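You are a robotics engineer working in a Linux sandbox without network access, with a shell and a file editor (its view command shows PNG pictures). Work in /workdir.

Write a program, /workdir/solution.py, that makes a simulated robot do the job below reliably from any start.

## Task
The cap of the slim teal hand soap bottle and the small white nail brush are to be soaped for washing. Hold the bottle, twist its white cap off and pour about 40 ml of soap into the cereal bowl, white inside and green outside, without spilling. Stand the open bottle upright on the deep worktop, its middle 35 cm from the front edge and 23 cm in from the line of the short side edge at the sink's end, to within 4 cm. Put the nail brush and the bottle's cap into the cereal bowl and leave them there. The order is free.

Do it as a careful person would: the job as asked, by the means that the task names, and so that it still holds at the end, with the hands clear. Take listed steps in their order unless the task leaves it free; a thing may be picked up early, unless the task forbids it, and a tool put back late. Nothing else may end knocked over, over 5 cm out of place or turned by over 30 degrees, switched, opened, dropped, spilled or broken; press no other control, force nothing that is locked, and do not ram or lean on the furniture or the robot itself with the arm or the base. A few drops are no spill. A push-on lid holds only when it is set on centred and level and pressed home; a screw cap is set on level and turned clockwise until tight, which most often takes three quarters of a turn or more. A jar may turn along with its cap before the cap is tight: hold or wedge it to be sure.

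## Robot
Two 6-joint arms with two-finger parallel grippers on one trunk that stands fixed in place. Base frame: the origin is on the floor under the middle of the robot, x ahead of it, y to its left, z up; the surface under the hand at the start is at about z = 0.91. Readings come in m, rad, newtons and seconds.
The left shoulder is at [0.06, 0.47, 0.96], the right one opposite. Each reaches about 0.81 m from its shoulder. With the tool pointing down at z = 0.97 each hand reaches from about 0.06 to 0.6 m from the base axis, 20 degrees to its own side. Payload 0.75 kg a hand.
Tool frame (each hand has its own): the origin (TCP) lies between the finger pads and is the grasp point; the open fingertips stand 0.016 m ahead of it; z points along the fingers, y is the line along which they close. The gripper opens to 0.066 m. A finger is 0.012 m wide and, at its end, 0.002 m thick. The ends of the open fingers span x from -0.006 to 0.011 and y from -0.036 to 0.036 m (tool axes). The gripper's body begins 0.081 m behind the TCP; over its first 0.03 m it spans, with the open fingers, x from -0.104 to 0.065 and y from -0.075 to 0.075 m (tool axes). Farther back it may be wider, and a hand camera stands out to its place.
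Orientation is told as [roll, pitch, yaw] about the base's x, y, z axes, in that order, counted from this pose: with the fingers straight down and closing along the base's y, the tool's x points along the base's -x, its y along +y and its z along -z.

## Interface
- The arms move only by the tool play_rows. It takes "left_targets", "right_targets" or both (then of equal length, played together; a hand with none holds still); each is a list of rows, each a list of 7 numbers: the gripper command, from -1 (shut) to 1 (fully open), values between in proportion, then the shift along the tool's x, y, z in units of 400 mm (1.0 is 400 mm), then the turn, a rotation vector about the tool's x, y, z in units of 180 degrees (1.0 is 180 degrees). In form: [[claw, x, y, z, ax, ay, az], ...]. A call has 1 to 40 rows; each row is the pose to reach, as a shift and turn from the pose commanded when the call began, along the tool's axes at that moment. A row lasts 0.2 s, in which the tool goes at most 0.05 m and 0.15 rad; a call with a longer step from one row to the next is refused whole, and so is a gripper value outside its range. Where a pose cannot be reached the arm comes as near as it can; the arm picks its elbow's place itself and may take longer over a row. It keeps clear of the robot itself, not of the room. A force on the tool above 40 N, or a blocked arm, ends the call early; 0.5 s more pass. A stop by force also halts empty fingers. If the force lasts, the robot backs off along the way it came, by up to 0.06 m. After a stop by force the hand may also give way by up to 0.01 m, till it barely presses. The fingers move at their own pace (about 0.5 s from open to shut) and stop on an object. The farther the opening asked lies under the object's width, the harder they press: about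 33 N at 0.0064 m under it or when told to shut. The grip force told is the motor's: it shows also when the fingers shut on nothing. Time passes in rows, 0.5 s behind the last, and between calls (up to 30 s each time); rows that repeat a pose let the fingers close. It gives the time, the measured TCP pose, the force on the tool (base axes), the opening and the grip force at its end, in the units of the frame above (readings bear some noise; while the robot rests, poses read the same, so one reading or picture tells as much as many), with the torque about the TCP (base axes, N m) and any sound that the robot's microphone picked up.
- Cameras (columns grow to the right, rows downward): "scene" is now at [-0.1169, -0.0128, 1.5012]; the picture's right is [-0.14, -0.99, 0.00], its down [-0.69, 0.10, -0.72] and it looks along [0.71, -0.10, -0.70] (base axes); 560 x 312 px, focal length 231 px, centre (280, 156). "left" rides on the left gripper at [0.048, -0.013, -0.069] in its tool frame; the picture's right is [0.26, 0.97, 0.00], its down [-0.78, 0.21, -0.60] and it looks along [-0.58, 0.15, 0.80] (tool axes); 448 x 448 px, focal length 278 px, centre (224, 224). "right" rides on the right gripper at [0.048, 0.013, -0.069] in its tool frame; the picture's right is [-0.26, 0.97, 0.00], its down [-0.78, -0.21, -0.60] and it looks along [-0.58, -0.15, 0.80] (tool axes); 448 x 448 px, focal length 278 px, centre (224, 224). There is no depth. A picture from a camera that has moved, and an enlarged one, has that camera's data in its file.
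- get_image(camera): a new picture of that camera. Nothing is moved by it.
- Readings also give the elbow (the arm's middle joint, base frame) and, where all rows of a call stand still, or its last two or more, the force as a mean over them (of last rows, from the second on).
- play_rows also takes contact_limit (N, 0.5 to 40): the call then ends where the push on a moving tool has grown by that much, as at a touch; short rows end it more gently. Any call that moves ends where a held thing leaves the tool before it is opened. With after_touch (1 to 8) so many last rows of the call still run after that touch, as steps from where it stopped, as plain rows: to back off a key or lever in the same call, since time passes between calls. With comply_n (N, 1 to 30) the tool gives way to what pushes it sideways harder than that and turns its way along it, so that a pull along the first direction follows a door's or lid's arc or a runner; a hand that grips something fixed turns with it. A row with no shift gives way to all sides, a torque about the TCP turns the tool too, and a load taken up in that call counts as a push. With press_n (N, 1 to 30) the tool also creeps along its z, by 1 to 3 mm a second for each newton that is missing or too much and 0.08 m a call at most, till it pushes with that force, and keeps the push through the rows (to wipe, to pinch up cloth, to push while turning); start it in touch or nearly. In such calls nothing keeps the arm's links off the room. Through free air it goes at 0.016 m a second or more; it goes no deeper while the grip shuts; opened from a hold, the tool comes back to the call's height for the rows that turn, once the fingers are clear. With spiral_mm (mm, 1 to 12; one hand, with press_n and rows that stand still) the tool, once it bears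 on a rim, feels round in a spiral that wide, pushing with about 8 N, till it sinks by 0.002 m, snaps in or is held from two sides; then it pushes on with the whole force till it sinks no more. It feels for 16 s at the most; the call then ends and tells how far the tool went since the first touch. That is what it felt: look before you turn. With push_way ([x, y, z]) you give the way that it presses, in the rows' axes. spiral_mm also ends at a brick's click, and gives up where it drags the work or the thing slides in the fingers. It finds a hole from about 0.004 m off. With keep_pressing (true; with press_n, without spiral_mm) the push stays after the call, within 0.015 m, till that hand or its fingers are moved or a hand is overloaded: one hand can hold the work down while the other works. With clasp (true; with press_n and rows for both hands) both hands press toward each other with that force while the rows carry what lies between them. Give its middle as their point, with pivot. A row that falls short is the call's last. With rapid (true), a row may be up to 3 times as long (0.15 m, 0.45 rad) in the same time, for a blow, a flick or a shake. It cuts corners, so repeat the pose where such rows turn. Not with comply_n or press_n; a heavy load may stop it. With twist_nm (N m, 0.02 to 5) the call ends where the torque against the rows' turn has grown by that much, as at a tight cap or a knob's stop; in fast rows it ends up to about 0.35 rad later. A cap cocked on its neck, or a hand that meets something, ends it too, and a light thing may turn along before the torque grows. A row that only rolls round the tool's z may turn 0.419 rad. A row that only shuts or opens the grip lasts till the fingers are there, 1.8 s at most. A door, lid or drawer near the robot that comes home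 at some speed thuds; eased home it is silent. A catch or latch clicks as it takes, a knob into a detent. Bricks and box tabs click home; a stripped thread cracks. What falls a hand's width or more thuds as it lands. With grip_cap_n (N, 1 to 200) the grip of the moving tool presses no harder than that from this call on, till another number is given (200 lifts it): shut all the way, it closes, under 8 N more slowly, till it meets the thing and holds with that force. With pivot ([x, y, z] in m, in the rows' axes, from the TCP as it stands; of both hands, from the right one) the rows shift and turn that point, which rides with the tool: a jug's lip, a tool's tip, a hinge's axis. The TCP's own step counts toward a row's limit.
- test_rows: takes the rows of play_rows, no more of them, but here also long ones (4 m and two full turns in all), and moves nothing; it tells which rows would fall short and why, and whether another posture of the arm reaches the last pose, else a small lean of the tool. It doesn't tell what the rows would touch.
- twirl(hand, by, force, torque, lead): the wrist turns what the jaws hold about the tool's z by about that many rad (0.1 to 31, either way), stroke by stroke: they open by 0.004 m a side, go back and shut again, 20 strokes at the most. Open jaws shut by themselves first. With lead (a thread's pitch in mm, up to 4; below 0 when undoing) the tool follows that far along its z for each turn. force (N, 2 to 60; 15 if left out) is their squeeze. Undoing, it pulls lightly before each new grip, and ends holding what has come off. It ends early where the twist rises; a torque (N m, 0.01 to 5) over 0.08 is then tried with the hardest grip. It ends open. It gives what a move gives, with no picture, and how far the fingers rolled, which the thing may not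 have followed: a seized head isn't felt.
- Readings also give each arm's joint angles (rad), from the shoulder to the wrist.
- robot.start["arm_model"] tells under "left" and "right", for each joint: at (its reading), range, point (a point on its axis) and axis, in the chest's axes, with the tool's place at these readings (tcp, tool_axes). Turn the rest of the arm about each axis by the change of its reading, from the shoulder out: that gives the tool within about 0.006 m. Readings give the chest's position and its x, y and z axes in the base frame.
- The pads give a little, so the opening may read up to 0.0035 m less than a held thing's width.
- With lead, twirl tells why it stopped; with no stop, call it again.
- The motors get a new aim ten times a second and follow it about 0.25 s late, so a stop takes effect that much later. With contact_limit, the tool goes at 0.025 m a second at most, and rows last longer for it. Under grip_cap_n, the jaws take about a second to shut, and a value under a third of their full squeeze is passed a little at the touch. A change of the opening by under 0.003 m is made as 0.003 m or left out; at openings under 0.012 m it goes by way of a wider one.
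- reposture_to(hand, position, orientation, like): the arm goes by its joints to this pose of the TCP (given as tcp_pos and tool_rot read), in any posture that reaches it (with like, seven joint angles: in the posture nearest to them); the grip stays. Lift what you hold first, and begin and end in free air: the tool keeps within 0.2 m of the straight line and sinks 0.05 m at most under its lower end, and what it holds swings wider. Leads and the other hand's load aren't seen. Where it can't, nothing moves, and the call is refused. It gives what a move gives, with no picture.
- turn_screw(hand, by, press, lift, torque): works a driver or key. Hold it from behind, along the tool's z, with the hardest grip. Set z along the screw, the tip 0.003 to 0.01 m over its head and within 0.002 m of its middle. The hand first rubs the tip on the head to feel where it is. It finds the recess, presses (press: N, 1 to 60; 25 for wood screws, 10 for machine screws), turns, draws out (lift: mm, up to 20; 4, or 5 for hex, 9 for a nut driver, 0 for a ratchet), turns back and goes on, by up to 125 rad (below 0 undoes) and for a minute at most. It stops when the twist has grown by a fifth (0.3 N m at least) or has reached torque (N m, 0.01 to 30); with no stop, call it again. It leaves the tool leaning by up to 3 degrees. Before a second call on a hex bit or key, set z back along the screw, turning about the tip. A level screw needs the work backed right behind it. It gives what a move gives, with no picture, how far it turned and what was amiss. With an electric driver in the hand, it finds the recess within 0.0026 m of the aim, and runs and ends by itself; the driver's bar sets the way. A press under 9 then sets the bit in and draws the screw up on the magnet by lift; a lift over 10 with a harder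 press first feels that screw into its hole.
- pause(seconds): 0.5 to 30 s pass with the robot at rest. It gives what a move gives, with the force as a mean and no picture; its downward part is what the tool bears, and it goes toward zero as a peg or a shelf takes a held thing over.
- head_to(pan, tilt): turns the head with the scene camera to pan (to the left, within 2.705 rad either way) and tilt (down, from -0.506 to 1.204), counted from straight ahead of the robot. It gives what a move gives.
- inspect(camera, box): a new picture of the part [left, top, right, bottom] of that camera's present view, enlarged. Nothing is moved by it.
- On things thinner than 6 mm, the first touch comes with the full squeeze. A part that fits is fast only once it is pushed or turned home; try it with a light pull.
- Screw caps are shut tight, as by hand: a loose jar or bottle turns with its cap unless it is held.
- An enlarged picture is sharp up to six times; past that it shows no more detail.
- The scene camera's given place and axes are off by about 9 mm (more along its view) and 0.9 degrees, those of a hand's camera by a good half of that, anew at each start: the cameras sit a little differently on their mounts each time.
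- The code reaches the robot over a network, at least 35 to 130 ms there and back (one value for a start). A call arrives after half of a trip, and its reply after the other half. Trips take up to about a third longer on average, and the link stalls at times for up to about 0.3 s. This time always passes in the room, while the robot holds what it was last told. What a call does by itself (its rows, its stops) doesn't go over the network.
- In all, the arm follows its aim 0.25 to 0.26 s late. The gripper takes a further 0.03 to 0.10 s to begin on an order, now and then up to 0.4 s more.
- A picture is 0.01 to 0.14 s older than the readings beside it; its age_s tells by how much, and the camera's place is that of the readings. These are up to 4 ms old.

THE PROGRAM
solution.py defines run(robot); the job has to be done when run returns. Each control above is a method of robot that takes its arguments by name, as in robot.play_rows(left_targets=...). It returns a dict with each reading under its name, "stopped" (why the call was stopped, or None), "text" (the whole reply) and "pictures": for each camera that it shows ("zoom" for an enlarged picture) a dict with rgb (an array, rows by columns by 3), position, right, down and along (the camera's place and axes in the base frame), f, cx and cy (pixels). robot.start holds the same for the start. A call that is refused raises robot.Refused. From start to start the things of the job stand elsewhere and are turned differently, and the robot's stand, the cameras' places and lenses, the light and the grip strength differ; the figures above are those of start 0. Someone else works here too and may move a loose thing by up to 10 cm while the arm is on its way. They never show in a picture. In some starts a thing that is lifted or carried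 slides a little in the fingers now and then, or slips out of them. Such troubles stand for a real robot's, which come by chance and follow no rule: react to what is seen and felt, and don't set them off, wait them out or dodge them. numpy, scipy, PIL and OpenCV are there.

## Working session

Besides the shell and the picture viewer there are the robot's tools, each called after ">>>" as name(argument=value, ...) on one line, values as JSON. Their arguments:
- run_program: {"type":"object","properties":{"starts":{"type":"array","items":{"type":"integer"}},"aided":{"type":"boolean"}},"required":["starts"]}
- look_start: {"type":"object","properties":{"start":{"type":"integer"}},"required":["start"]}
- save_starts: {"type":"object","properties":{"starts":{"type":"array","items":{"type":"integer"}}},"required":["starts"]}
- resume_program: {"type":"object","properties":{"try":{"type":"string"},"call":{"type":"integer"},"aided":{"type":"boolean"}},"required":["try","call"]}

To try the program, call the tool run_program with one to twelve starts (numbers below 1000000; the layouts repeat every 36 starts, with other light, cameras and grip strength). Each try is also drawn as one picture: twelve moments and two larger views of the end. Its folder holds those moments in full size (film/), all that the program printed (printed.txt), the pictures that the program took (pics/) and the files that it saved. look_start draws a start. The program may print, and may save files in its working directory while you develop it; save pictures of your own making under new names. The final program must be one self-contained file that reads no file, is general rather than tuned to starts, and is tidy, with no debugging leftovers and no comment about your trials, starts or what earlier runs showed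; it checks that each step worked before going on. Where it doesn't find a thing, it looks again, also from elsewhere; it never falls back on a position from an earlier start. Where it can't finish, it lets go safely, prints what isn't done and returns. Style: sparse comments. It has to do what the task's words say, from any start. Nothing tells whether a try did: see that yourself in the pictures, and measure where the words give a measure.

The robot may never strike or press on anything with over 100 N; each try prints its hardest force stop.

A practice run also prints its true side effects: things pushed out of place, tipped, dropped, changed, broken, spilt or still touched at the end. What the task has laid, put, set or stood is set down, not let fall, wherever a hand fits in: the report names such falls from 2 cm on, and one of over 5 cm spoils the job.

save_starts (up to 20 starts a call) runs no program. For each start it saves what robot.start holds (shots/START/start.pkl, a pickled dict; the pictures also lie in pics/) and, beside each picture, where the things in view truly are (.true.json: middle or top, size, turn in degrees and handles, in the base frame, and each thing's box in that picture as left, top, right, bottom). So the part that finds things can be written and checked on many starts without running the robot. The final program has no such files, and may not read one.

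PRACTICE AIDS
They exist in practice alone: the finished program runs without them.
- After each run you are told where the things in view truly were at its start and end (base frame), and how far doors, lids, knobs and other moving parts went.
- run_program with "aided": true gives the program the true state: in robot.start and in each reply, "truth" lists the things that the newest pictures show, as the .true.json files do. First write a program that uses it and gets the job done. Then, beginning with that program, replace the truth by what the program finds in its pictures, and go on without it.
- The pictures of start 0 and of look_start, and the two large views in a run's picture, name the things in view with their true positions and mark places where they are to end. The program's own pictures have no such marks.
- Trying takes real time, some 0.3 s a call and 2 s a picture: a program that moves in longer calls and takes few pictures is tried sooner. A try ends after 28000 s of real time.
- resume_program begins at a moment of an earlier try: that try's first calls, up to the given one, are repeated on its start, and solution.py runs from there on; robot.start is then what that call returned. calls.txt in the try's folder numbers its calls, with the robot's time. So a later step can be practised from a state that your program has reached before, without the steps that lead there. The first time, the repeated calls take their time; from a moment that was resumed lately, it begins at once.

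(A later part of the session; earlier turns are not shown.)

```bash
cd /workdir; cat src/e_things.py src/f_find.py
```

```text
# ---------------------------------------------------------------- the things of the job

def ring(a, b, z, power=2.0, n=24):
    t = np.arange(n) * 2 * np.pi / n
    c, s = np.cos(t), np.sin(t)
    return np.stack([a * np.sign(c) * np.abs(c) ** (2 / power),
                     b * np.sign(s) * np.abs(s) ** (2 / power), np.full(n, z)], 1)


# Half width, half thickness and height of the bottle's sections.
BOTTLE_SECTIONS = [(0.0263, 0.0138, 0.0), (0.0298, 0.017, 0.008), (0.0272, 0.016, 0.05),
                   (0.0226, 0.0134, 0.1), (0.0249, 0.0138, 0.132), (0.0145, 0.0129, 0.146)]
BOTTLE_RINGS = [ring(*section, 3.0) for section in BOTTLE_SECTIONS]
BOTTLE_PARTS = [np.vstack(BOTTLE_RINGS[a:b]) for a, b in ((0, 3), (2, 4), (3, 5), (4, 6))]
BOTTLE_BALLS = [(x, 0, z, 0.016) for x in (-0.013, 0.013) for z in np.linspace(0.016, 0.128, 7)]
BOTTLE_BALLS += [(0, 0, 0.151, 0.015)]
NECK = np.vstack([ring(0.0115, 0.0115, z) for z in (0.146, 0.162)])
LIP = np.array([0.0, 0.0, 0.162])

CAP_RADIUS, CAP_HEIGHT, CAP_SEAT = 0.0135, 0.015, Pose([0, 0, 0.15])
CAP_SHELL = np.vstack([ring(CAP_RADIUS, CAP_RADIUS, z) for z in (0, CAP_HEIGHT)])
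CAP_BALLS = [(x, y, 0.0075, 0.0075) for x, y, _ in ring(0.008, 0.008, 0, n=6)]

BRUSH_BACK = np.vstack([ring(0.036, 0.014, 0.012, 8), ring(0.036, 0.014, 0.019, 8), ring(0.0297, 0.0107, 0.0347, 5)])
BRUSH_BALLS = [(x, 0, z, 0.014) for x in (-0.024, -0.008, 0.008, 0.024) for z in (0.014, 0.024)]

# Radius and height along the inside of the bowl, and the millilitres up to there.
WALL_HEIGHT = np.linspace(0.0075, 0.067, 60)
WALL_RADIUS = np.interp(WALL_HEIGHT, [0.0075, 0.0107, 0.0151, 0.0187, 0.0235, 0.0272, 0.043, 0.058, 0.067],
                        [0.03, 0.034, 0.0379, 0.0425, 0.049, 0.0522, 0.0635, 0.0705, 0.0732])
WALL_ML = np.append(0, np.cumsum(np.pi * WALL_RADIUS[1:] * WALL_RADIUS[:-1] * np.diff(WALL_HEIGHT))) * 1e6
RIM_RADIUS, RIM_HEIGHT = WALL_RADIUS[-1], WALL_HEIGHT[-1]
RIM = ring(RIM_RADIUS, RIM_RADIUS, RIM_HEIGHT, n=48)

# The tool's pose on a thing before the jaws shut, and the thing's pose in the tool after it.
Grasp = namedtuple("Grasp", "kind tool hold liking")


def grasps(height, pitch, yaws, skews=(0.0,), liking=0.0, beyond=0.0):
    """Grasps at a height, and so far beyond the thing's middle; skewed fingers turn it into line as they shut."""
    places = [height * UP + beyond * heading(yaw) for yaw in yaws]
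    return [Grasp((height, pitch, beyond), Pose(place, tool_axes(yaw + skew, pitch)),
                  Pose(place, tool_axes(yaw, pitch)).inv(), liking - 0.6 * abs(skew))
            for yaw, place in zip(yaws, places) for skew in skews]


def low_grasps(tips, yaws, slants=(0.0, -0.25, 0.25, -0.5, 0.5, -0.7, 0.7), off_middle=0.0):
    """From above, at several slants, with the fingertips so high over the worktop."""
    return [g for slant in slants
            for g in grasps(tips + 0.016 * np.cos(slant) + 0.006 * abs(np.sin(slant)), np.pi / 2 + slant, yaws,
                            liking=-0.25 * abs(slant) - 8 * off_middle, beyond=np.sign(slant) * off_middle)]


ENDS, ALL_ROUND, SKEWS = (0.0, np.pi), np.arange(16) * np.pi / 8, (0.0, -0.13, 0.13, -0.26, 0.26)
HALF_TURN = np.arange(12) * np.pi / 12
POURING_GRASPS = grasps(0.083, 0.25, ENDS, SKEWS) + grasps(0.087, 0.33, ENDS, SKEWS, -0.1)
BODY_GRASPS = POURING_GRASPS + [g for height, pitch in ((0.1, 0.6), (0.122, 0.3), (0.122, 0.55), (0.124, 0.85))
                                for g in grasps(height, pitch, ENDS, SKEWS, -0.15)]
LIFTING_GRASPS = BODY_GRASPS + [g for pitch in (0.35, 0.7) for g in grasps(0.158, pitch, ALL_ROUND, liking=-0.5)]


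class Thing:
    """A shape for the eyes, balls for the planner, and where it is: standing free or in a hand."""
    balls, grasps, yaws, leans = [], [], [0.0], [0.0]
    opening, back, lift = 0.054, 0.07, 0.04
    pose = hand = hold = held_by = sunk_at = None
    astray = False

    @property
    def middle(self):
        return np.vstack(self.parts).mean(0)

    @property
    def height(self):
        return np.vstack(self.parts)[:, 2].max()

    def parts_at(self, pose):
        return [pose.apply(part) for part in self.parts]

    def balls_at(self, pose):
        balls = np.array(self.balls, float).reshape(-1, 4)
        return pose.apply(balls[:, :3]), balls[:, 3]

    def seen_at(self, pose):
        """Takes a new pose, keeping to the old yaw as far as the shape's symmetry allows."""
        old = self.pose.yaw() if self.pose else 0.0
        self.pose = standing(*pose.p[:2], old + (wrap(pose.yaw() - old, np.pi) if len(self.yaws) > 1 else 0.0))
        self.astray = False

    def evidence(self, view):
        return view.white

    def edges(self, view):
        return self.evidence(view)

    def plausible(self, view, pose):
        return True


class Bottle(Thing):
    name, balls, grasps, yaws = "bottle", BOTTLE_BALLS, LIFTING_GRASPS, HALF_TURN
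    parts = BOTTLE_PARTS + [CAP_SEAT.apply(CAP_SHELL)]
    opening, back, lift, radius = FULL_OPENING, 0.085, 0.06, 0.03
    capped = True

    def lose_cap(self):
        self.capped, self.parts, self.grasps = False, BOTTLE_PARTS + [NECK], BODY_GRASPS

    def evidence(self, view):
        return view.cool if view.close else 0.7 * view.pale + 0.3 * view.cool

    def edges(self, view):
        return view.hues if view.close else self.evidence(view)

    def plausible(self, view, pose):
        axis = pose.apply(np.linspace(0.005, 0.1, 20)[:, None] * UP)
        return not self.capped or view.read(view.cool, axis).max() > 0.4


class Cap(Thing):
    name, parts, balls, radius = "cap", [CAP_SHELL], CAP_BALLS, 0.014
    grasps, leans, footprint = low_grasps(0.004, ALL_ROUND), (0.0, -0.3, 0.3), 0.00057


class Brush(Thing):
    name, parts, balls, radius = "nail brush", [BRUSH_BACK], BRUSH_BALLS, 0.037
    grasps = low_grasps(0.009, ENDS) + low_grasps(0.009, ENDS, (-0.45, 0.45, -0.75, 0.75), 0.017)
    yaws, footprint = HALF_TURN, 0.0018


class Bowl(Thing):
    name, parts, radius = "bowl", [RIM], 0.076

    def evidence(self, view):
        return view.pale


# ---------------------------------------------------------------- finding

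# The stretch of worktop, from its corner, that is searched and worked on.
WORK_DEPTH, WORK_WIDTH = 0.46, 0.58
UNSEEN = 0.3


def grid(low, high, step):
    """Points on the worktop's level that cover a rectangle, by rows of x and columns of y."""
    x, y = np.meshgrid(*[np.arange(low[k], high[k] + step / 2, step) for k in (0, 1)], indexing="ij")
    return np.stack([x, y, np.full_like(x, TABLE)], -1)


def best_fit(view, clear, thing, poses, shifts, step):
    """A score and the pose, among these and their shifts, whose silhouette has evidence within and none around."""
    best, middle = (-1.0, poses[0]), poses[0].apply(thing.middle)
    if not view.shows(middle, -view.size[0] / 3):
        return best
    scale = view.pixels_per_metre(middle)
    layers = blur(np.dstack([(thing.evidence(view) - UNSEEN) * clear, clear]), max(0.4 * step * scale, 0.5))
    for pose in poses:
        parts = thing.parts_at(pose)
        weights, normal = view.outline(parts, 0.008 * scale)
        edge, outward = weights @ np.vstack(parts), normal @ view.pose.R[:, :2].T
        means = [view.read(layers, np.vstack([edge + gap * outward for gap in gaps]) + shifts[:, None]).mean(1)
                 for gaps in ((-0.004, -0.008), (0.005, 0.011))]
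        inner, outer = [UNSEEN + mean[:, 0] / np.maximum(mean[:, 1], ENOUGH_SEEN) for mean in means]
        score = (inner - 1.5 * outer) * (0.85 + 0.15 * means[0][:, 1])
        k = np.argmax(score)
        if score[k] > best[0]:
            best = float(score[k]), pose.shifted(shifts[k])
    return best


def search(view, clear, thing, centre, reach, step, yaws):
    """The same for standing poses within reach of a place."""
    shifts = grid([-reach] * 2, [reach] * 2, step).reshape(-1, 3) * [1, 1, 0]
    return best_fit(view, clear, thing, [standing(*centre[:2], yaw) for yaw in yaws], shifts, step)


def fit_held(view, clear, thing, tool):
    """The pose in the tool of a thing that may have slid between the fingers, and how sure the fit is."""
    def slid(hold, x):
        return Pose([x[0], 0.0, x[1]], turn(Y, x[2])) * hold

    along, out = choices(np.arange(-0.024, 0.061, 0.004), np.arange(-0.028, 0.029, 0.004))
    poses = [tool * slid(thing.hold, [0, 0, angle]) for angle in np.arange(-5, 6) * 0.07]
    score, pose = best_fit(view, clear, thing, poses, np.column_stack([along, 0 * along, out]) @ tool.R.T, 0.004)
    rough, scale = tool.inv() * pose, view.pixels_per_metre(tool.p)
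    x, share = snap(view, thing.edges(view), lambda x: thing.parts_at(tool * slid(rough, x)), np.zeros(3),
                    [0.006, 0.006, 0.06], [max(r * scale, 2.0) for r in (0.005, 0.003, 0.002)], clear)
    return slid(rough, x), score * share


def fit_standing(view, thing, *guesses):
    """The standing pose whose outline lies best on the edges in the view, and the share of it that does."""
    scale = view.pixels_per_metre(guesses[0].p + thing.middle)
    reaches = [max(r * scale, 2.0) for r in (0.006, 0.004, 0.002, 0.0015)]
    turns, slack = ((0.0, -0.25, 0.25), 0.2) if len(thing.yaws) > 1 else ((0.0,), 1e-4)
    edges = thing.edges(view)
    fits = [snap(view, edges, lambda x: thing.parts_at(standing(*x)), [*pose.p[:2], pose.yaw() + t, 0.0],
                 [0.01, 0.01, slack, 0.002], reaches, view.clear) for pose in guesses for t in turns]
    x, share = max(fits, key=lambda fit: fit[1])
    return standing(*x[:3]), share


def worktop_tint(view):
    """The commonest colour on the worktop's level in front of the robot, or None where too little shows."""
    points = grid((0.3, -0.3), (0.65, 0.5), 0.01).reshape(-1, 3)
    colours = np.log(view.read(blur(view.rgb, 1.5), points) + 4)
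    colours = colours[view.shows(points, 4) & (colours[:, 1] > np.log(45))]
    if len(colours) < 200:
        return None
    traits = np.column_stack([colours[:, 1] / 0.25, (colours[:, ::2] - colours[:, 1:2]) / 0.05])
    near = cdist(traits[::8], traits) < 1
    return np.exp(np.median(colours[near[near.sum(1).argmax()]], 0)) - 4


def find_corner(view):
    """The worktop's front corner at the sink's end, where it stands out against the wooden fronts, or None."""
    step, rounded_edge = 0.002, 0.023
    points = grid((0.1, -0.7), (0.65, 0.6), step)
    bare, wood = view.read(view.bare, points), view.read(ramp(view.red, 0.15, 0.35), points)

    def strip(image, x0, x1, y0, y1):
        size = [int(round(d / step)) for d in (x1 - x0, y1 - y0)]
        return ndimage.shift(ndimage.uniform_filter(image, size, mode="constant"),
                             (-(x0 + x1) / 2 / step, -(y0 + y1) / 2 / step), order=1)

    contrast = bare - wood
    front = strip(contrast, 0, 0.016, 0.02, 0.3) - strip(contrast, -0.016, 0, 0.02, 0.3)
    side = strip(contrast, 0.02, 0.17, 0, 0.012) - strip(contrast, 0.02, 0.17, -0.012, 0)
    score = np.sqrt(np.maximum(front, 0) * np.maximum(side, 0)) * ramp(strip(bare, -0.01, 0.12, -0.1, -0.03), 0.6, 0.2)
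    k = np.unravel_index(np.argmax(score), score.shape)
    return points[k] + rounded_edge * X if score[k] > 0.6 else None


def soap_in_bowl(view, bowl, hidden):
    """Millilitres by how far the puddle climbs the bowl's wall; None where too little of it shows."""
    opening = cv2.erode(view.mask([bowl.apply(RIM)]), np.ones((5, 5))) > 0
    clear = np.float32(opening & ~hidden) * view.clear
    floor = bowl.apply(np.vstack([ring(r, r, 0.011, n=int(r * 2000)) for r in np.arange(1, 11) * 0.003]))
    floor = floor[view.read(clear, floor) > 0.9]
    if len(floor) < 50:
        return None
    soap = ramp(-view.red / max(np.percentile(view.read(-view.red, floor), 70), 0.45), 0.3, 0.7)
    covered = float(view.read(soap, floor).mean())
    if covered < 0.85:
        return 12.0 * covered
    ml = np.arange(10.5, 100)
    levels = zip(np.interp(ml, WALL_ML, WALL_RADIUS), np.interp(ml, WALL_ML, WALL_HEIGHT))
    wall = bowl.apply(np.vstack([ring(r, r, z, n=48) for r, z in levels]))
    seen = view.read(clear, wall).reshape(len(ml), -1).min(0) > 0.9
    climbed = view.read(soap, wall).reshape(len(ml), -1).sum(0)[seen]
    return 10.0 + float(np.median(climbed)) if len(climbed) > 5 else None


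def lies_in_soap(view, bowl, thing):
    """Whether something of the thing's size breaks the puddle's surface near where it was let go."""
    soap = (view.teal > 0.5) & (view.mask([bowl.apply(RIM)]) > 0)
    if not soap.any():
        return False
    puddle = cv2.fillConvexPoly(np.zeros_like(view.teal), cv2.convexHull(cv2.findNonZero(np.uint8(soap))), 1.0)
    middle, reach = thing.sunk_at.apply(thing.middle), thing.radius + 0.02
    points = grid(middle - reach, middle + reach, 0.002) + 0.02 * UP
    return view.read(puddle * view.clear * ~soap, points).sum() * 0.002 ** 2 > 0.4 * thing.footprint


class Eyes:
    """The three cameras, with their mounting errors taken out."""

    def __init__(self, body):
        self.body = body
        self.mount = {camera: Pose(np.zeros(3)) for camera in ("scene", *HANDS)}
        self.tint, self.whole = {}, None

    def raw(self, camera):
        return View(self.body.call("get_image", camera=camera)["pictures"][camera])

    def placed(self, camera, view):
        view.pose, view.close = view.pose * self.mount[camera], camera in HANDS
        if view.close:
            view.pose = self.body.arms[camera].error() * view.pose
        if self.tint.get(camera) is None:
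            self.tint[camera] = worktop_tint(view)
        tints = [self.tint[c] for c in (camera, *self.tint) if self.tint[c] is not None]
        if not tints:
            raise Trouble("the worktop isn't in view")
        return view.grade(tints[0])

    def look(self, camera):
        return self.placed(camera, self.raw(camera))

    def face(self, pan, tilt):
        """Turns the head and squares its camera with the room's lines."""
        self.body.call("head_to", pan=pan, tilt=tilt)
        view = self.raw("scene")
        fix = room_rotation([view], 0.04)
        if fix is not None:
            self.mount["scene"] = Pose(self.mount["scene"].p, view.pose.R.T @ fix @ view.pose.R)
        self.whole = self.placed("scene", view)
        return self.whole

    def shift_head(self, d):
        self.mount["scene"] = self.mount["scene"].shifted(self.mount["scene"].R @ self.whole.pose.R.T @ d)
        self.whole.pose = self.whole.pose.shifted(d)

    def zoom(self, point, width):
        """An enlarged picture from the head, about width metres across at the point."""
        size = self.whole.size
        half = size / 2 * np.clip(width * self.whole.pixels_per_metre(point) / size[0], 1 / 6, 0.99)
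        middle = np.clip(self.whole.project(point), half, size - half)
        reply = self.body.call("inspect", camera="scene", box=[*(middle - half).tolist(), *(middle + half).tolist()])
        return self.placed("scene", View(reply["pictures"]["zoom"]))


def fit_cap(view, seat, reach):
    """How far the cap's top is from where that pose puts it, and the share of its edge that shows."""
    disc = seat.apply(ring(CAP_RADIUS - 0.0004, CAP_RADIUS - 0.0004, CAP_HEIGHT))
    top = disc.mean(0)
    scale = view.pixels_per_metre(top)
    hues = blur(view.hues, 0.0004 * scale)
    steps = np.arange(-reach, reach + 1e-4, 0.001)
    across, down, depth = choices(steps, steps, (-0.4 * reach, 0.0, 0.4 * reach))
    shifts = np.column_stack([across, down]) @ view.pose.R[:, :2].T + depth[:, None] * unit(top - view.pose.p)
    core, inner, outer = [view.read(hues, top + size * (disc - top) + shifts[:, None]) for size in (0.4, 0.88, 1.12)]
    edge = np.tanh(np.linalg.norm(inner - outer, axis=2) / 0.3) - np.tanh(np.linalg.norm(inner - core, axis=2) / 0.3)
    neutral = view.read(ramp(view.blue, 0.0, 0.1) * (1 - view.teal) * view.clear, top + 0.7 * (disc - top) + shifts[:, None])
    score = edge.mean(1) + 0.5 * neutral.mean(1) - 4 * np.linalg.norm(shifts, axis=1)
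    return snap(view, 1.5 * view.hues, lambda x: [disc + x], shifts[np.argmax(score)], [0.012] * 3,
                [max(r * scale, 2.0) for r in (0.002, 0.0012, 0.001)])
```

```bash
cd /workdir; cat src/i_seek.py src/g_room.py src/x_dev.py
```

```text
# ---------------------------------------------------------------- keeping track of things

class Finder:
    """Finds the things of the job in pictures, knowing where the others are."""

    def __init__(self, room, eyes):
        self.room, self.eyes = room, eyes

    def clear_for(self, view, thing):
        """The pixels that neither the robot nor the other things of the job take up."""
        room, parts = self.room, []
        for other in [room.bowl, *room.loose]:
            pose = other is not thing and not other.astray and room.whereabouts(other)
            if pose and view.shows(pose.apply(other.middle), -view.size[0] / 3):
                parts += other.parts_at(pose)
        return view.clear * (cv2.dilate(view.mask(parts), np.ones((3, 3))) == 0)

    def close_up(self, thing, near):
        return self.eyes.zoom(near + thing.middle, 0.42)

    def spot(self, view, thing, near, reach):
        """The thing's pose in this view, within reach of a place, or None. Among clutter it has to show better."""
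        room, clear = self.room, self.clear_for(view, thing)
        score, pose = search(view, clear, thing, near, reach, 0.004, thing.yaws)
        if np.abs(pose.p - near)[:2].max() > reach - 0.006:
            score, pose = search(view, clear, thing, pose.p, 0.024, 0.004, thing.yaws)
        pose, share = fit_standing(view, thing, pose)
        likely = room.bare is not None and room.cells(room.bare, pose.p) > 0.008 and thing.plausible(view, pose)
        return pose if score * share > (0.3 if likely else 0.45) else None

    def respot(self, view, thing):
        """The same for a thing that should still stand as it did, of which less need show."""
        clear, reach = self.clear_for(view, thing), 0.004 if isinstance(thing, Bottle) else 0.016
        score, pose = search(view, clear, thing, thing.pose.p, reach, 0.004, [thing.pose.yaw()])
        pose, share = fit_standing(view, thing, pose, thing.pose)
        return pose if score * share > 0.15 and span(pose.p, thing.pose.p) < 0.02 else None

    def from_head(self, thing, near, reach=0.04):
        return self.spot(self.close_up(thing, near), thing, near, reach)

    def scan(self, thing, view=None):
        """Tries the likeliest places of the work area that a view, or else the head, shows."""
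        corner = self.room.corner
        view = view or self.eyes.zoom(corner + [0.25, 0.3, 0.03], 0.95)
        clear = self.clear_for(view, thing)
        tiles = grid(corner + 0.06, corner + [WORK_DEPTH - 0.05, WORK_WIDTH, 0], 0.125).reshape(-1, 3)
        found = [search(view, clear, thing, tile, 0.064, 0.008, thing.yaws) for tile in tiles]
        found = sorted((f for f in found if f[0] > 0.2), key=lambda f: -f[0] - 0.1 * thing.plausible(view, f[1]))
        for _, rough in found[:4]:
            pose = self.spot(view, thing, rough.p, 0.04) if view.close else self.from_head(thing, rough.p)
            if pose:
                return pose

    def vacated(self, view, thing):
        """Whether bare worktop shows where the thing should be."""
        middle = thing.pose.apply(thing.middle)
        if not view.shows(middle, -view.size[0] / 8):
            return False
        depth = ndimage.distance_transform_edt(view.mask(thing.parts_at(thing.pose)))
        core = depth > 0.15 * thing.radius * view.pixels_per_metre(middle)
        return core.any() and (view.bare * self.clear_for(view, thing))[core].mean() > (0.45 if view.close else 0.22)

    def moved(self, thing, hand=None):
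        """Whether the head, or an empty hand, sees that a thing has left its place. One that is hidden hasn't."""
        view = self.close_up(thing, thing.pose.p)
        if self.respot(view, thing):
            return False
        pose = self.spot(view, thing, thing.pose.p, 0.1)
        if pose:
            return span(pose.p, thing.pose.p) > 0.02
        if self.vacated(view, thing):
            return True
        view = hand and not self.room.load(hand) and self.eyes.look(hand)
        return bool(view) and self.vacated(view, thing) and not self.respot(view, thing)

    def follow_rim(self, view):
        """Refits the bowl, of which much may be hidden; tells whether it still stands there."""
        bowl = self.room.bowl
        pose, share = fit_standing(view, bowl, bowl.pose)
        if share > 0.3:
            bowl.pose = pose
        return share > 0.3

    def gauge(self, bottle):
        """The millilitres in the bowl, or None where the puddle is hidden."""
        bowl = self.room.bowl
        view = self.eyes.zoom(bowl.pose.p + 0.04 * UP, 0.3)
        if not self.follow_rim(view):
            raise Trouble("the bowl isn't where it was")
        hidden = cv2.dilate(view.mask(bottle.parts_at(self.room.whereabouts(bottle))), np.ones((25, 25))) > 0
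        return soap_in_bowl(view, bowl.pose, hidden)

    def hold_of(self, bottle):
        """The bottle's pose in the hand as the head sees it, or None where its broad side doesn't show."""
        tool, head = self.room.arms[bottle.hand].pose(), self.eyes.whole
        middle = (tool * bottle.hold).apply(bottle.middle)
        if abs(tool.R[:, 1] @ heading(bearing(middle - head.pose.p))) < 0.5 or not head.shows(middle, 20):
            return None
        view = self.eyes.zoom(middle, 0.42)
        hold, sureness = fit_held(view, self.clear_for(view, bottle), bottle, tool)
        return hold if sureness > 0.33 else None


# ---------------------------------------------------------------- keeping clear

Way = namedtuple("Way", "score hand joints poses")
PARK = np.array([0.0, -0.5, 1.75, 0.0, 1.6, 0.0])
FOREARM_SHARES, FOREARM_RADII = np.array([0.0, 0.16, 0.33, 0.5, 0.7, 0.9]), [0.05, 0.055, 0.055, 0.04, 0.035, 0.035]
BOWL_SECTION = np.vstack([np.linspace((0, WALL_HEIGHT[0]), (WALL_RADIUS[0], WALL_HEIGHT[0]), 10),
                          np.column_stack([WALL_RADIUS + 0.001, WALL_HEIGHT])[::-3]])
CELL = 0.004
SLIDE = 0.02


def hand_balls(hand, opening):
    """Balls (x, y, z, radius) that fill a hand, in its tool frame. The fingertips may pass closer than the rest."""
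    finger = [(0.002, 0.001, 0.012, -0.006), (0.002, 0.002, -0.004, 0.002)]
    finger += [(k * x, y, z, r) for k in (-1, 1) for x, y, z, r in
               ((0.008, 0.006, -0.025, 0.008), (0.014, 0.012, -0.05, 0.014), (0.012, 0.02, -0.072, 0.018))]
    fingers = [(x, k * (opening / 2 + y), z, r) for k in (-1, 1) for x, y, z, r in finger]
    rail = [(x, y, -0.096, 0.019) for x in (-0.014, 0.014) for y in (-0.058, -0.02, 0.02, 0.058)]
    camera = [(0.05, -0.013 * SIDE[hand], -0.078, 0.017)]
    motor = [(-0.055, 0, -0.115, 0.022), (-0.09, -0.008, -0.112, 0.025), (-0.09, 0.008, -0.112, 0.025)]
    return np.array(fingers + rail + camera + motor + [(0, 0, z, 0.035) for z in (-0.13, -0.165)])


def arm_balls(hand, q, opening, load=None):
    """Centres, for each row of joint angles, and radii of the balls of an arm and of what it holds."""
    elbow, wrist, tool = arm_points(hand, np.atleast_2d(q))
    own = hand_balls(hand, opening)
    if load:
        own = np.vstack([own, np.column_stack(load[0].balls_at(load[1]))])
    forearm = wrist[:, None] + FOREARM_SHARES[:, None] * (elbow - wrist)[:, None]
    return np.concatenate([tool.apply(own[:, :3]), forearm], 1), np.append(own[:, 3], FOREARM_RADII)


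def ball_gap(balls, others):
    """For each row of balls, the least distance from the others."""
    centres, radii = balls
    gaps = cdist(centres.reshape(-1, 3), others[0].reshape(-1, 3)) - others[1]
    return (gaps.min(1).reshape(centres.shape[:-1]) - radii).min(-1)


def ease(margin, gap=1.0):
    """From 0 (won't do) to 1 (ample room for the joints and round the hand)."""
    return np.minimum(ramp(margin, 0.1, 0.35), ramp(gap, 0.004, 0.025))


class Room:
    """What the arms have to keep clear of."""

    def __init__(self, arms, bowl, loose):
        self.arms, self.bowl, self.loose = arms, bowl, loose
        self.corner, self.bare, self.layers = None, None, []

    def chart(self, view, corner):
        """Whatever isn't bare worktop or a thing of the job is clutter: low where the work is, taller around it."""
        self.corner = corner
        points = grid(corner - 0.1, corner + [0.8, 1.3, 0], CELL)
        x, y, _ = np.moveaxis(points - corner, -1, 0)
        known = [part for thing in self.loose if thing.pose for part in thing.parts_at(thing.pose) +
                 [thing.pose.apply(ring(thing.radius, thing.radius, 0))]]
        if self.bowl.pose:
            known.append(self.bowl.pose.apply(np.vstack([RIM, ring(0.07, 0.07, 0.01)])))
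        free = np.maximum(view.bare, cv2.dilate(view.mask(known), np.ones((9, 9))) / np.float32(255))
        used = ndimage.binary_opening((view.read(free, points) < 0.5) & (x > 0.02) & (y > 0.02), np.ones((3, 3)))
        bulky = ndimage.binary_opening(used & (view.read(view.pale, points) < 0.3), np.ones((4, 4)))
        bulky |= ndimage.binary_erosion(ndimage.binary_fill_holes(used), np.ones((17, 17)))
        heights = {0.05: bulky, 0.11: used & (y > WORK_WIDTH + 0.03), 0.27: used & (x > WORK_DEPTH + 0.04) | (x > 0.6)}
        self.layers = [(top, np.float32(ndimage.distance_transform_edt(~cells) * CELL))
                       for top, cells in heights.items() if cells.any()]
        self.bare = np.float32(ndimage.distance_transform_edt(~used & (x > 0) & (y > 0)) * CELL)

    def cells(self, image, points):
        return sample(image, (points - self.corner + 0.1)[..., 1::-1] / CELL)

    def load(self, hand):
        return next(((thing, thing.hold) for thing in self.loose if thing.hand == hand), None)

    def present(self, hand):
        arm = self.arms[hand]
        return arm_balls(hand, arm.aim, arm.width(), self.load(hand))

    def standing_things(self, but=None):
        return [thing for thing in self.loose if thing.pose and not thing.hand and thing is not but]

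    def on_worktop(self, but=None):
        """The same, and the bowl."""
        return [self.bowl] * bool(self.bowl.pose and self.bowl is not but) + self.standing_things(but)

    def whereabouts(self, thing):
        return self.arms[thing.hand].pose() * thing.hold if thing.hand else thing.pose

    def could_meet(self, hand, path, thing):
        """For each row of joint angles, whether the thing could be in the arm's way if someone had moved it."""
        centres, radii = arm_balls(hand, path, FULL_OPENING, self.load(hand))
        near = np.linalg.norm((centres - thing.pose.p)[..., :2], axis=-1) - radii < thing.radius + 0.11
        return (near & (centres[..., 2] - radii < TABLE + thing.height + 0.02)).any(-1)

    def gap(self, balls, but=None):
        """For each row of balls, the least distance from the worktop and what stands on it."""
        points, radii = balls
        height = points[..., 2] - TABLE
        gaps = height
        for top, distance in self.layers:
            gaps = np.minimum(gaps, np.hypot(self.cells(distance, points), np.maximum(height - top, 0)))
        if self.bowl.pose:
            section = np.stack([np.linalg.norm((points - self.bowl.pose.p)[..., :2], axis=-1), height], -1)
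            gaps = np.minimum(gaps, cdist(section.reshape(-1, 2), BOWL_SECTION).min(1).reshape(gaps.shape))
        things = [ball_gap(balls, thing.balls_at(thing.pose)) for thing in self.standing_things(but)]
        return np.min([(gaps - radii).min(-1), *things], 0)

    def elbow_room(self, thing, places):
        """How far a thing at these places would stand from the other things of the job."""
        gaps = [np.linalg.norm((places - t.pose.p)[..., :2], axis=-1) - t.radius for t in self.on_worktop(thing)]
        return np.min([np.ones(len(places)), *gaps], 0) - thing.radius

    def rate(self, hand, poses, opening, but=None, load=None, spare=None):
        """The way through an array of tool poses, or None; spare(balls) may tell of one more gap."""
        tracks = [q for q in (track(hand, poses, bend) for bend in (1, -1)) if q is not None]
        if not tracks:
            return None
        q = max(tracks, key=lambda q: ease(joint_margin(q).min()) + 0.1 * (q[0, 4] * self.arms[hand].aim[4] > 0))
        balls = arm_balls(hand, q, opening, load)
        score = float(ease(joint_margin(q).min(), min(self.gap(balls, but).min(), spare(balls).min() if spare else 1.0)))
        return Way(score, hand, q, poses) if score > 0 else None

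    def best_way(self, hand, ends, likings, judge, opening, but=None):
        """The best of the ways that judge(end) finds for an array of tool poses, or None."""
        q = [solve_arm(hand, ends, bend) for bend in (1, -1)]
        q = np.where((joint_margin(q[0]) > joint_margin(q[1]))[:, None], *q)
        bounds = np.where(ease(joint_margin(q)) > 0, ease(joint_margin(q)) + likings, -np.inf)
        order = np.argsort(-bounds)[:np.isfinite(bounds).sum()]
        best, floor, judged = None, -np.inf, 0
        for batch in np.split(order, np.arange(300, len(order), 300)):
            if not len(batch) or bounds[batch[0]] <= floor or judged > 300:
                break
            room = ease(joint_margin(q[batch]), self.gap(arm_balls(hand, q[batch], opening), but))
            for bound, k in sorted(zip((room + likings[batch])[room > 0], batch[room > 0]), reverse=True):
                if bound > floor:
                    way, judged = judge(ends[k]), judged + 1
                    if way and way.score + likings[k] > floor:
                        best = way._replace(score=way.score + likings[k])
                        floor = best.score + 0.02
        return best

    def route(self, hand, goal):
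        """Rows of joint angles that lead to the goal, with the bottle kept fairly upright."""
        arm, load, other = self.arms[hand], self.load(hand), self.present(OTHER[hand])
        bottle = load and isinstance(load[0], Bottle)
        most_tilt = np.pi if not bottle else 1.0 if load[0].capped else 0.5

        def gap(q):
            balls = arm_balls(hand, q, max(arm.width(), arm.opening()), load)
            gaps = [self.gap(balls), ball_gap(balls, other)]
            if bottle:
                gaps.append(self.gap(load[0].balls_at((tool_at(hand, np.atleast_2d(q)) * load[1]).shifted(-SLIDE * UP))))
            return np.min(gaps)

        def tilt(q):
            return np.arccos(np.clip((tool_at(hand, q) * load[1]).R[..., 2, 2], -1, 1)).max() if load else 0.0

        ends = [tool_at(hand, q) for q in (arm.aim, goal)]
        halfway = through(ends, 0.15, 0.7, WRIST)
        poses = [pose.shifted(up * UP + back * unit((SHOULDER[hand] - pose.p) * [1, 1, 0]))
                 for pose in ends + [halfway[k] for k in range(1, len(halfway.p) - 1)]
                 for up, back in ((0, 0), (0.05, 0), (0.11, 0), (0.18, 0), (0.03, 0.08), (0.11, 0.08), (0.2, 0.14))]
        stops = [q for pose in poses for q in (solve_arm(hand, pose, 1), solve_arm(hand, pose, -1))]
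        stops = np.array([arm.aim, goal, PARK] + [q for q in stops if joint_margin(q) > 0.09])
        gaps = [min(gap(arm.aim) - 0.003, 0.03), min(gap(goal) - 0.003, 0.03)] + [0.03] * (len(stops) - 2)
        tilts = [max(tilt(q) + 0.05, most_tilt) for q in stops[:2]] + [most_tilt] * (len(stops) - 2)
        usable = [0, 1] + [k for k in range(2, len(stops)) if tilt(stops[k]) < most_tilt and gap(stops[k]) > 0.03]
        queue, reached = [(0.0, [0])], set()
        while queue:
            cost, path = heapq.heappop(queue)
            k = path[-1]
            if k in reached:
                continue
            if k:
                line = joint_line(stops[path[-2]], stops[k], 0.04)
                if tilt(line) > max(tilts[path[-2]], tilts[k]) or gap(line) < min(gaps[path[-2]], gaps[k]):
                    continue
            if k == 1:
                legs = zip(stops[path], stops[path[1:]])
                return np.vstack([joint_line(a, b, 0.05 if bottle else 0.08)[1:] for a, b in legs])
            reached.add(k)
            for j in set(usable) - reached:
                length = np.linalg.norm((stops[j] - stops[k]) * [1, 1, 0.7, 0.3, 0.4, 0.2])
                heapq.heappush(queue, (cost + 0.1 + length, path + [j]))
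        raise Trouble(f"no clear way for the {hand} arm")


# ======== development logging ========
import pickle, time, traceback, builtins
np.set_printoptions(suppress=True, linewidth=200, precision=3)
NAMES = {'bottle': 'hand soap bottle', 'cap': 'lid', 'nail brush': 'nail brush', 'bowl': 'cereal bowl'}
DEV = dict(n=0, truth={}, job=None, log=[], when={}, text=[], limit=900, share=0, score=0)
class Abort(BaseException): pass
def say(*a):
    j = DEV['job']; DEV['text'].append(' '.join(['[%3d %5.1f]' % (DEV['n'], j.body.state['time_s'])] + [str(x) for x in a]))
def print(*a):
    say('##', *a); builtins.print('%.0f' % DEV['job'].body.state['time_s'], *[str(x)[:110] for x in a])
def tr(name): return DEV['truth'].get(NAMES[name])
def err(thing, pose):
    t = tr(thing.name)
    if not t or not pose: return ''
    return 'err %s yaw %.0f' % (np.round((pose.p - t['centre'])[:2] * 1000), np.degrees(wrap(pose.yaw() - np.radians(t['yaw']), np.pi)) if len(thing.yaws) > 1 else 0)
_call = Body.call
def call(self, control, **kw):
    if self.state['time_s'] > DEV['limit']: raise Abort()
    DEV['n'] += 1
    r = _call(self, control, **kw)
    j = DEV['job']
    if r.get('stopped') or 'out of reach' in r.get('text', '') or 'sound' in r or 'heard' in r.get('text',''):
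        say('!!', control, r.get('stopped'), r.get('sound'), [l for l in r['text'].split('\n') if not l.startswith(('left_', 'right_', 'chest', 'head', 'time'))])
    for h in HANDS:
        w = r.get(h + '_width'); load = j.room.load(h)
        if w is not None and load and abs(w - DEV.get('w' + h, w)) > 0.001: say('   width', h, load[0].name, DEV['w' + h], '->', w)
        if w is not None: DEV['w' + h] = w
    if control in ('get_image', 'inspect'):
        for t in r.get('truth', []):
            if t['name'] in NAMES.values():
                th = next(x for x in (j.bottle, j.cap, j.brush, j.bowl) if NAMES[x.name] == t['name'])
                old = DEV['truth'].get(t['name']); DEV['truth'][t['name']] = dict(t, n=DEV['n'])
                hand = th.hand or (th is j.cap and j.bottle.capped and j.bottle.hand)
                if th.hand:
                    P = j.arms[th.hand].pose(); mid = {'bottle': .081, 'cap': .0075, 'nail brush': .019}[th.name]
                    d = (np.array(t['centre']) - (P * th.hold).apply(mid * UP)) @ P.R * 1000
                    tilt = np.degrees(np.arccos(np.clip((P * th.hold).R[2, 2], -1, 1)))
                    last = DEV['when'].get(th.name)
                    if last is None or np.abs(last - d).max() > 2.5:
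                        say('   held', th.name, 'off (tool axes)', np.round(d), 'tilt true/own', t['tilt'], round(tilt), 'w', j.arms[th.hand].width()); DEV['when'][th.name] = d
                elif old and not hand and th.name not in DEV['when'] and (np.abs(np.array(old['centre']) - t['centre']).max() > 0.003 or abs(old['tilt'] - t['tilt']) > 3):
                    say('   MOVED', th.name, old['centre'], '->', t['centre'], 'yaw', old['yaw'], t['yaw'], 'tilt', t['tilt'])
                elif not hand and th.name in DEV['when']:
                    del DEV['when'][th.name]; say('   left', th.name, t['centre'], 'yaw', t['yaw'], 'tilt', t['tilt'], 'meant', (th.pose or th.sunk_at).p)
    return r
Body.call = call
def wrapped(cls, name, fmt=None, pre=None):
    f = getattr(cls, name)
    def g(self, *a, **k):
        if pre: pre(self, *a)
        elif not fmt: say('>', name, *[getattr(x, 'name', x if isinstance(x, str) else '%.2f' % x.score if isinstance(x, Way) else '') for x in a])
        r = f(self, *a, **k)
        if fmt: fmt(self, r, *a)
        return r
    setattr(cls, name, g)
for n in ('prepare', 'pick', 'put_down', 'uncap', 'pour', 'stand_bottle', 'sink', 'check_result'): wrapped(Job, n)
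_search, _fit, _fitcap = search, fit_standing, fit_cap
def search(*a):
    r = _search(*a); DEV['score'] = r[0]; return r
def fit_standing(*a):
    r = _fit(*a); DEV['share'], DEV['fit'] = r[1], r[0]; return r
def keep(kind, view, **k):
    DEV['log'].append(dict(kind=kind, n=DEV['n'], rgb=view.rgb.astype(np.uint8), f=view.f, centre=view.centre, pose=(view.pose.p, view.pose.R), close=view.close,
                           tint=view.tint, truth=dict(DEV['truth']), **k))
_grade = View.grade
def grade(self, tint):
    self.tint = tint; return _grade(self, tint)
View.grade = grade
def fit_cap(view, seat, reach):
    r = _fitcap(view, seat, reach); t = tr('cap')
    say('   cap shift', np.round(r[0] @ seat.R * 1000, 1), 'share %.2f' % r[1], 'err', t and np.round((seat.apply(.0075 * UP) + r[0] - t['centre']) @ seat.R * 1000))
    keep('cap', view, reach=reach, seat=(seat.p, seat.R), shift=r[0]); return r
def _spot(self, r, view, thing, near, reach, least=0):
    e = err(thing, DEV['fit']); t = tr(thing.name)
    if view.close or not r or (t and span(r.p, t['centre']) > 0.012) or span(r.p, near) > 0.015:
        say('   spot' if reach else '   respot', thing.name, 'hand' if view.close else 'head', 'OK' if r else 'no', 'score %.2f share %.2f' % (DEV['score'], DEV['share']), 'shift', np.round((DEV['fit'].p - near)[:2] * 1000), e)
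        keep('spot', view, thing=thing.name, near=near, reach=reach, fit=(DEV['fit'].p, DEV['fit'].R), ok=bool(r), capped=DEV['job'].bottle.capped)
    if LEVEL and view.close and r and reach and thing.name == 'bottle' and thing.capped and not DEV.get('before'):
        DEV['before'] = level_shot(DEV['job'], min(HANDS, key=lambda h: np.linalg.norm(DEV['job'].arms[h].pose().p - view.pose.p)), view, r, 'before')
wrapped(Finder, 'spot', _spot)
wrapped(Finder, 'respot', lambda self, r, view, thing: _spot(self, r, view, thing, thing.pose.p, 0))
wrapped(Finder, 'vacated', lambda self, r, view, thing: r and say('   VACATED', thing.name, 'hand' if view.close else 'head'))
def _rim(self, r, view):
    if view.close or not r: say('   rim', 'hand' if view.close else 'head', r, 'share %.2f' % DEV['share'], err(self.room.bowl, DEV['fit']))
    keep('rim', view, fit=(DEV['fit'].p, DEV['fit'].R))
wrapped(Finder, 'follow_rim', _rim)
def _gauge(self, r, b):
    say('   gauge', r and round(r, 1), 'tilt', b.hand and round(np.degrees(np.arccos(self.room.whereabouts(b).R[2, 2])), 1), 'rim %.2f' % DEV['share'])
wrapped(Finder, 'gauge', _gauge)
_held = fit_held
def fit_held(view, clear, thing, tool):
    r = _held(view, clear, thing, tool)
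    say('   seat', np.round((r[0].apply(thing.middle) - thing.hold.apply(thing.middle)) * 1000), 'deg %.0f' % np.degrees(rot_vector(r[0].R @ thing.hold.R.T)[1]), 'sure %.2f' % r[1])
    keep('held', view, thing=thing.name, tool=(tool.p, tool.R), hold=(thing.hold.p, thing.hold.R), fit=(r[0].p, r[0].R), capped=thing.capped)
    return r
_lies = lies_in_soap
def lies_in_soap(view, bowl, thing):
    r = _lies(view, bowl, thing); say('   in soap', thing.name, 'hand' if view.close else 'head', r)
    keep('sunk', view, thing=thing.name, fit=(bowl.p, bowl.R), at=(thing.sunk_at.p, thing.sunk_at.R)); return r
wrapped(Job, 'calibrate', lambda self, r, h: say('   zero', h, np.round(np.degrees(self.arms[h].zero), 1), 'mount', np.round(self.eyes.mount[h].p * 1000, 1)))
wrapped(Job, 'align_head', lambda self, r: say('   head shift', np.round(self.eyes.mount['scene'].p * 1000, 1), 'corner', self.room.corner, err(self.bowl, self.bowl.pose)))
wrapped(Body, 'set_grip', lambda self, r, h, w: say('   grip', h, w, r, 'lag', np.round((self.arms[h].pose().p - self.arms[h].aimed().p) * 1000)))
wrapped(Job, 'trickle', lambda self, r, sp: say('   ran at', np.degrees(r)), lambda self, sp: say('   style', np.round(sp.style, 3)))
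def _move(self, r, hand, *poses):
    import sys
    f = sys._getframe(2)
    if f.f_code.co_name == 'put_down':
        say('   down', np.round((self.arms[hand].aimed().p - f.f_locals['tool'].p)[2] * 1000), 'lag', np.round((self.arms[hand].pose().p - self.arms[hand].aimed().p) * 1000, 1))
wrapped(Body, 'move', _move)
def level_shot(job, hand, v, pose, tag):
    c = v.project(pose.apply(.07 * UP)); h = 0.1 * v.pixels_per_metre(pose.apply(.07 * UP)); c = np.clip(c, h, 448 - h)
    z = job.eyes.placed(hand, View(job.body.call('inspect', camera=hand, box=[*(c - h).tolist(), *(c + h).tolist()])['pictures']['zoom']))
    keep('level', z, tag=tag, thing='bottle', capped=job.bottle.capped, fit=(pose.p, pose.R)); return True
def level_after(job):
    b = job.bottle
    k = [(abs(wrap(b.pose.yaw() + f - bearing(b.pose.p - SHOULDER[h]))), h, b.pose.yaw() + f) for h in HANDS for f in (0, np.pi)]
    _, hand, yaw = min(k)
    v = job.look_from_hand(hand, b.pose.apply(b.middle), yaw)
    if v: level_shot(job, hand, v, job.finder.spot(v, b, b.pose.p, 0.03) or b.pose, 'after')
    job.park(hand)
def run(robot):
    job = DEV['job'] = Job(robot)
    try:
        job.run()
        keep('end', job.eyes.zoom(job.bowl.pose.p + 0.04 * UP, 0.3), fit=(job.bowl.pose.p, job.bowl.pose.R)); job.eyes.look('scene')
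        say('END poured', job.poured, 'goal', job.goal(), {k: (t['centre'], t['tilt']) for k, t in DEV['truth'].items()})
        builtins.print('END %.0f s, poured %.1f' % (job.body.state['time_s'], job.poured))
        if LEVEL and not job.bottle.hand: level_after(job)
    except BaseException as e:
        say(traceback.format_exc()); builtins.print('CRASH', repr(e))
    pickle.dump(DEV['log'], open('log.pkl', 'wb')); open('dev.txt', 'w').write('\n'.join(DEV['text']) + '\n')
LEVEL = True
```

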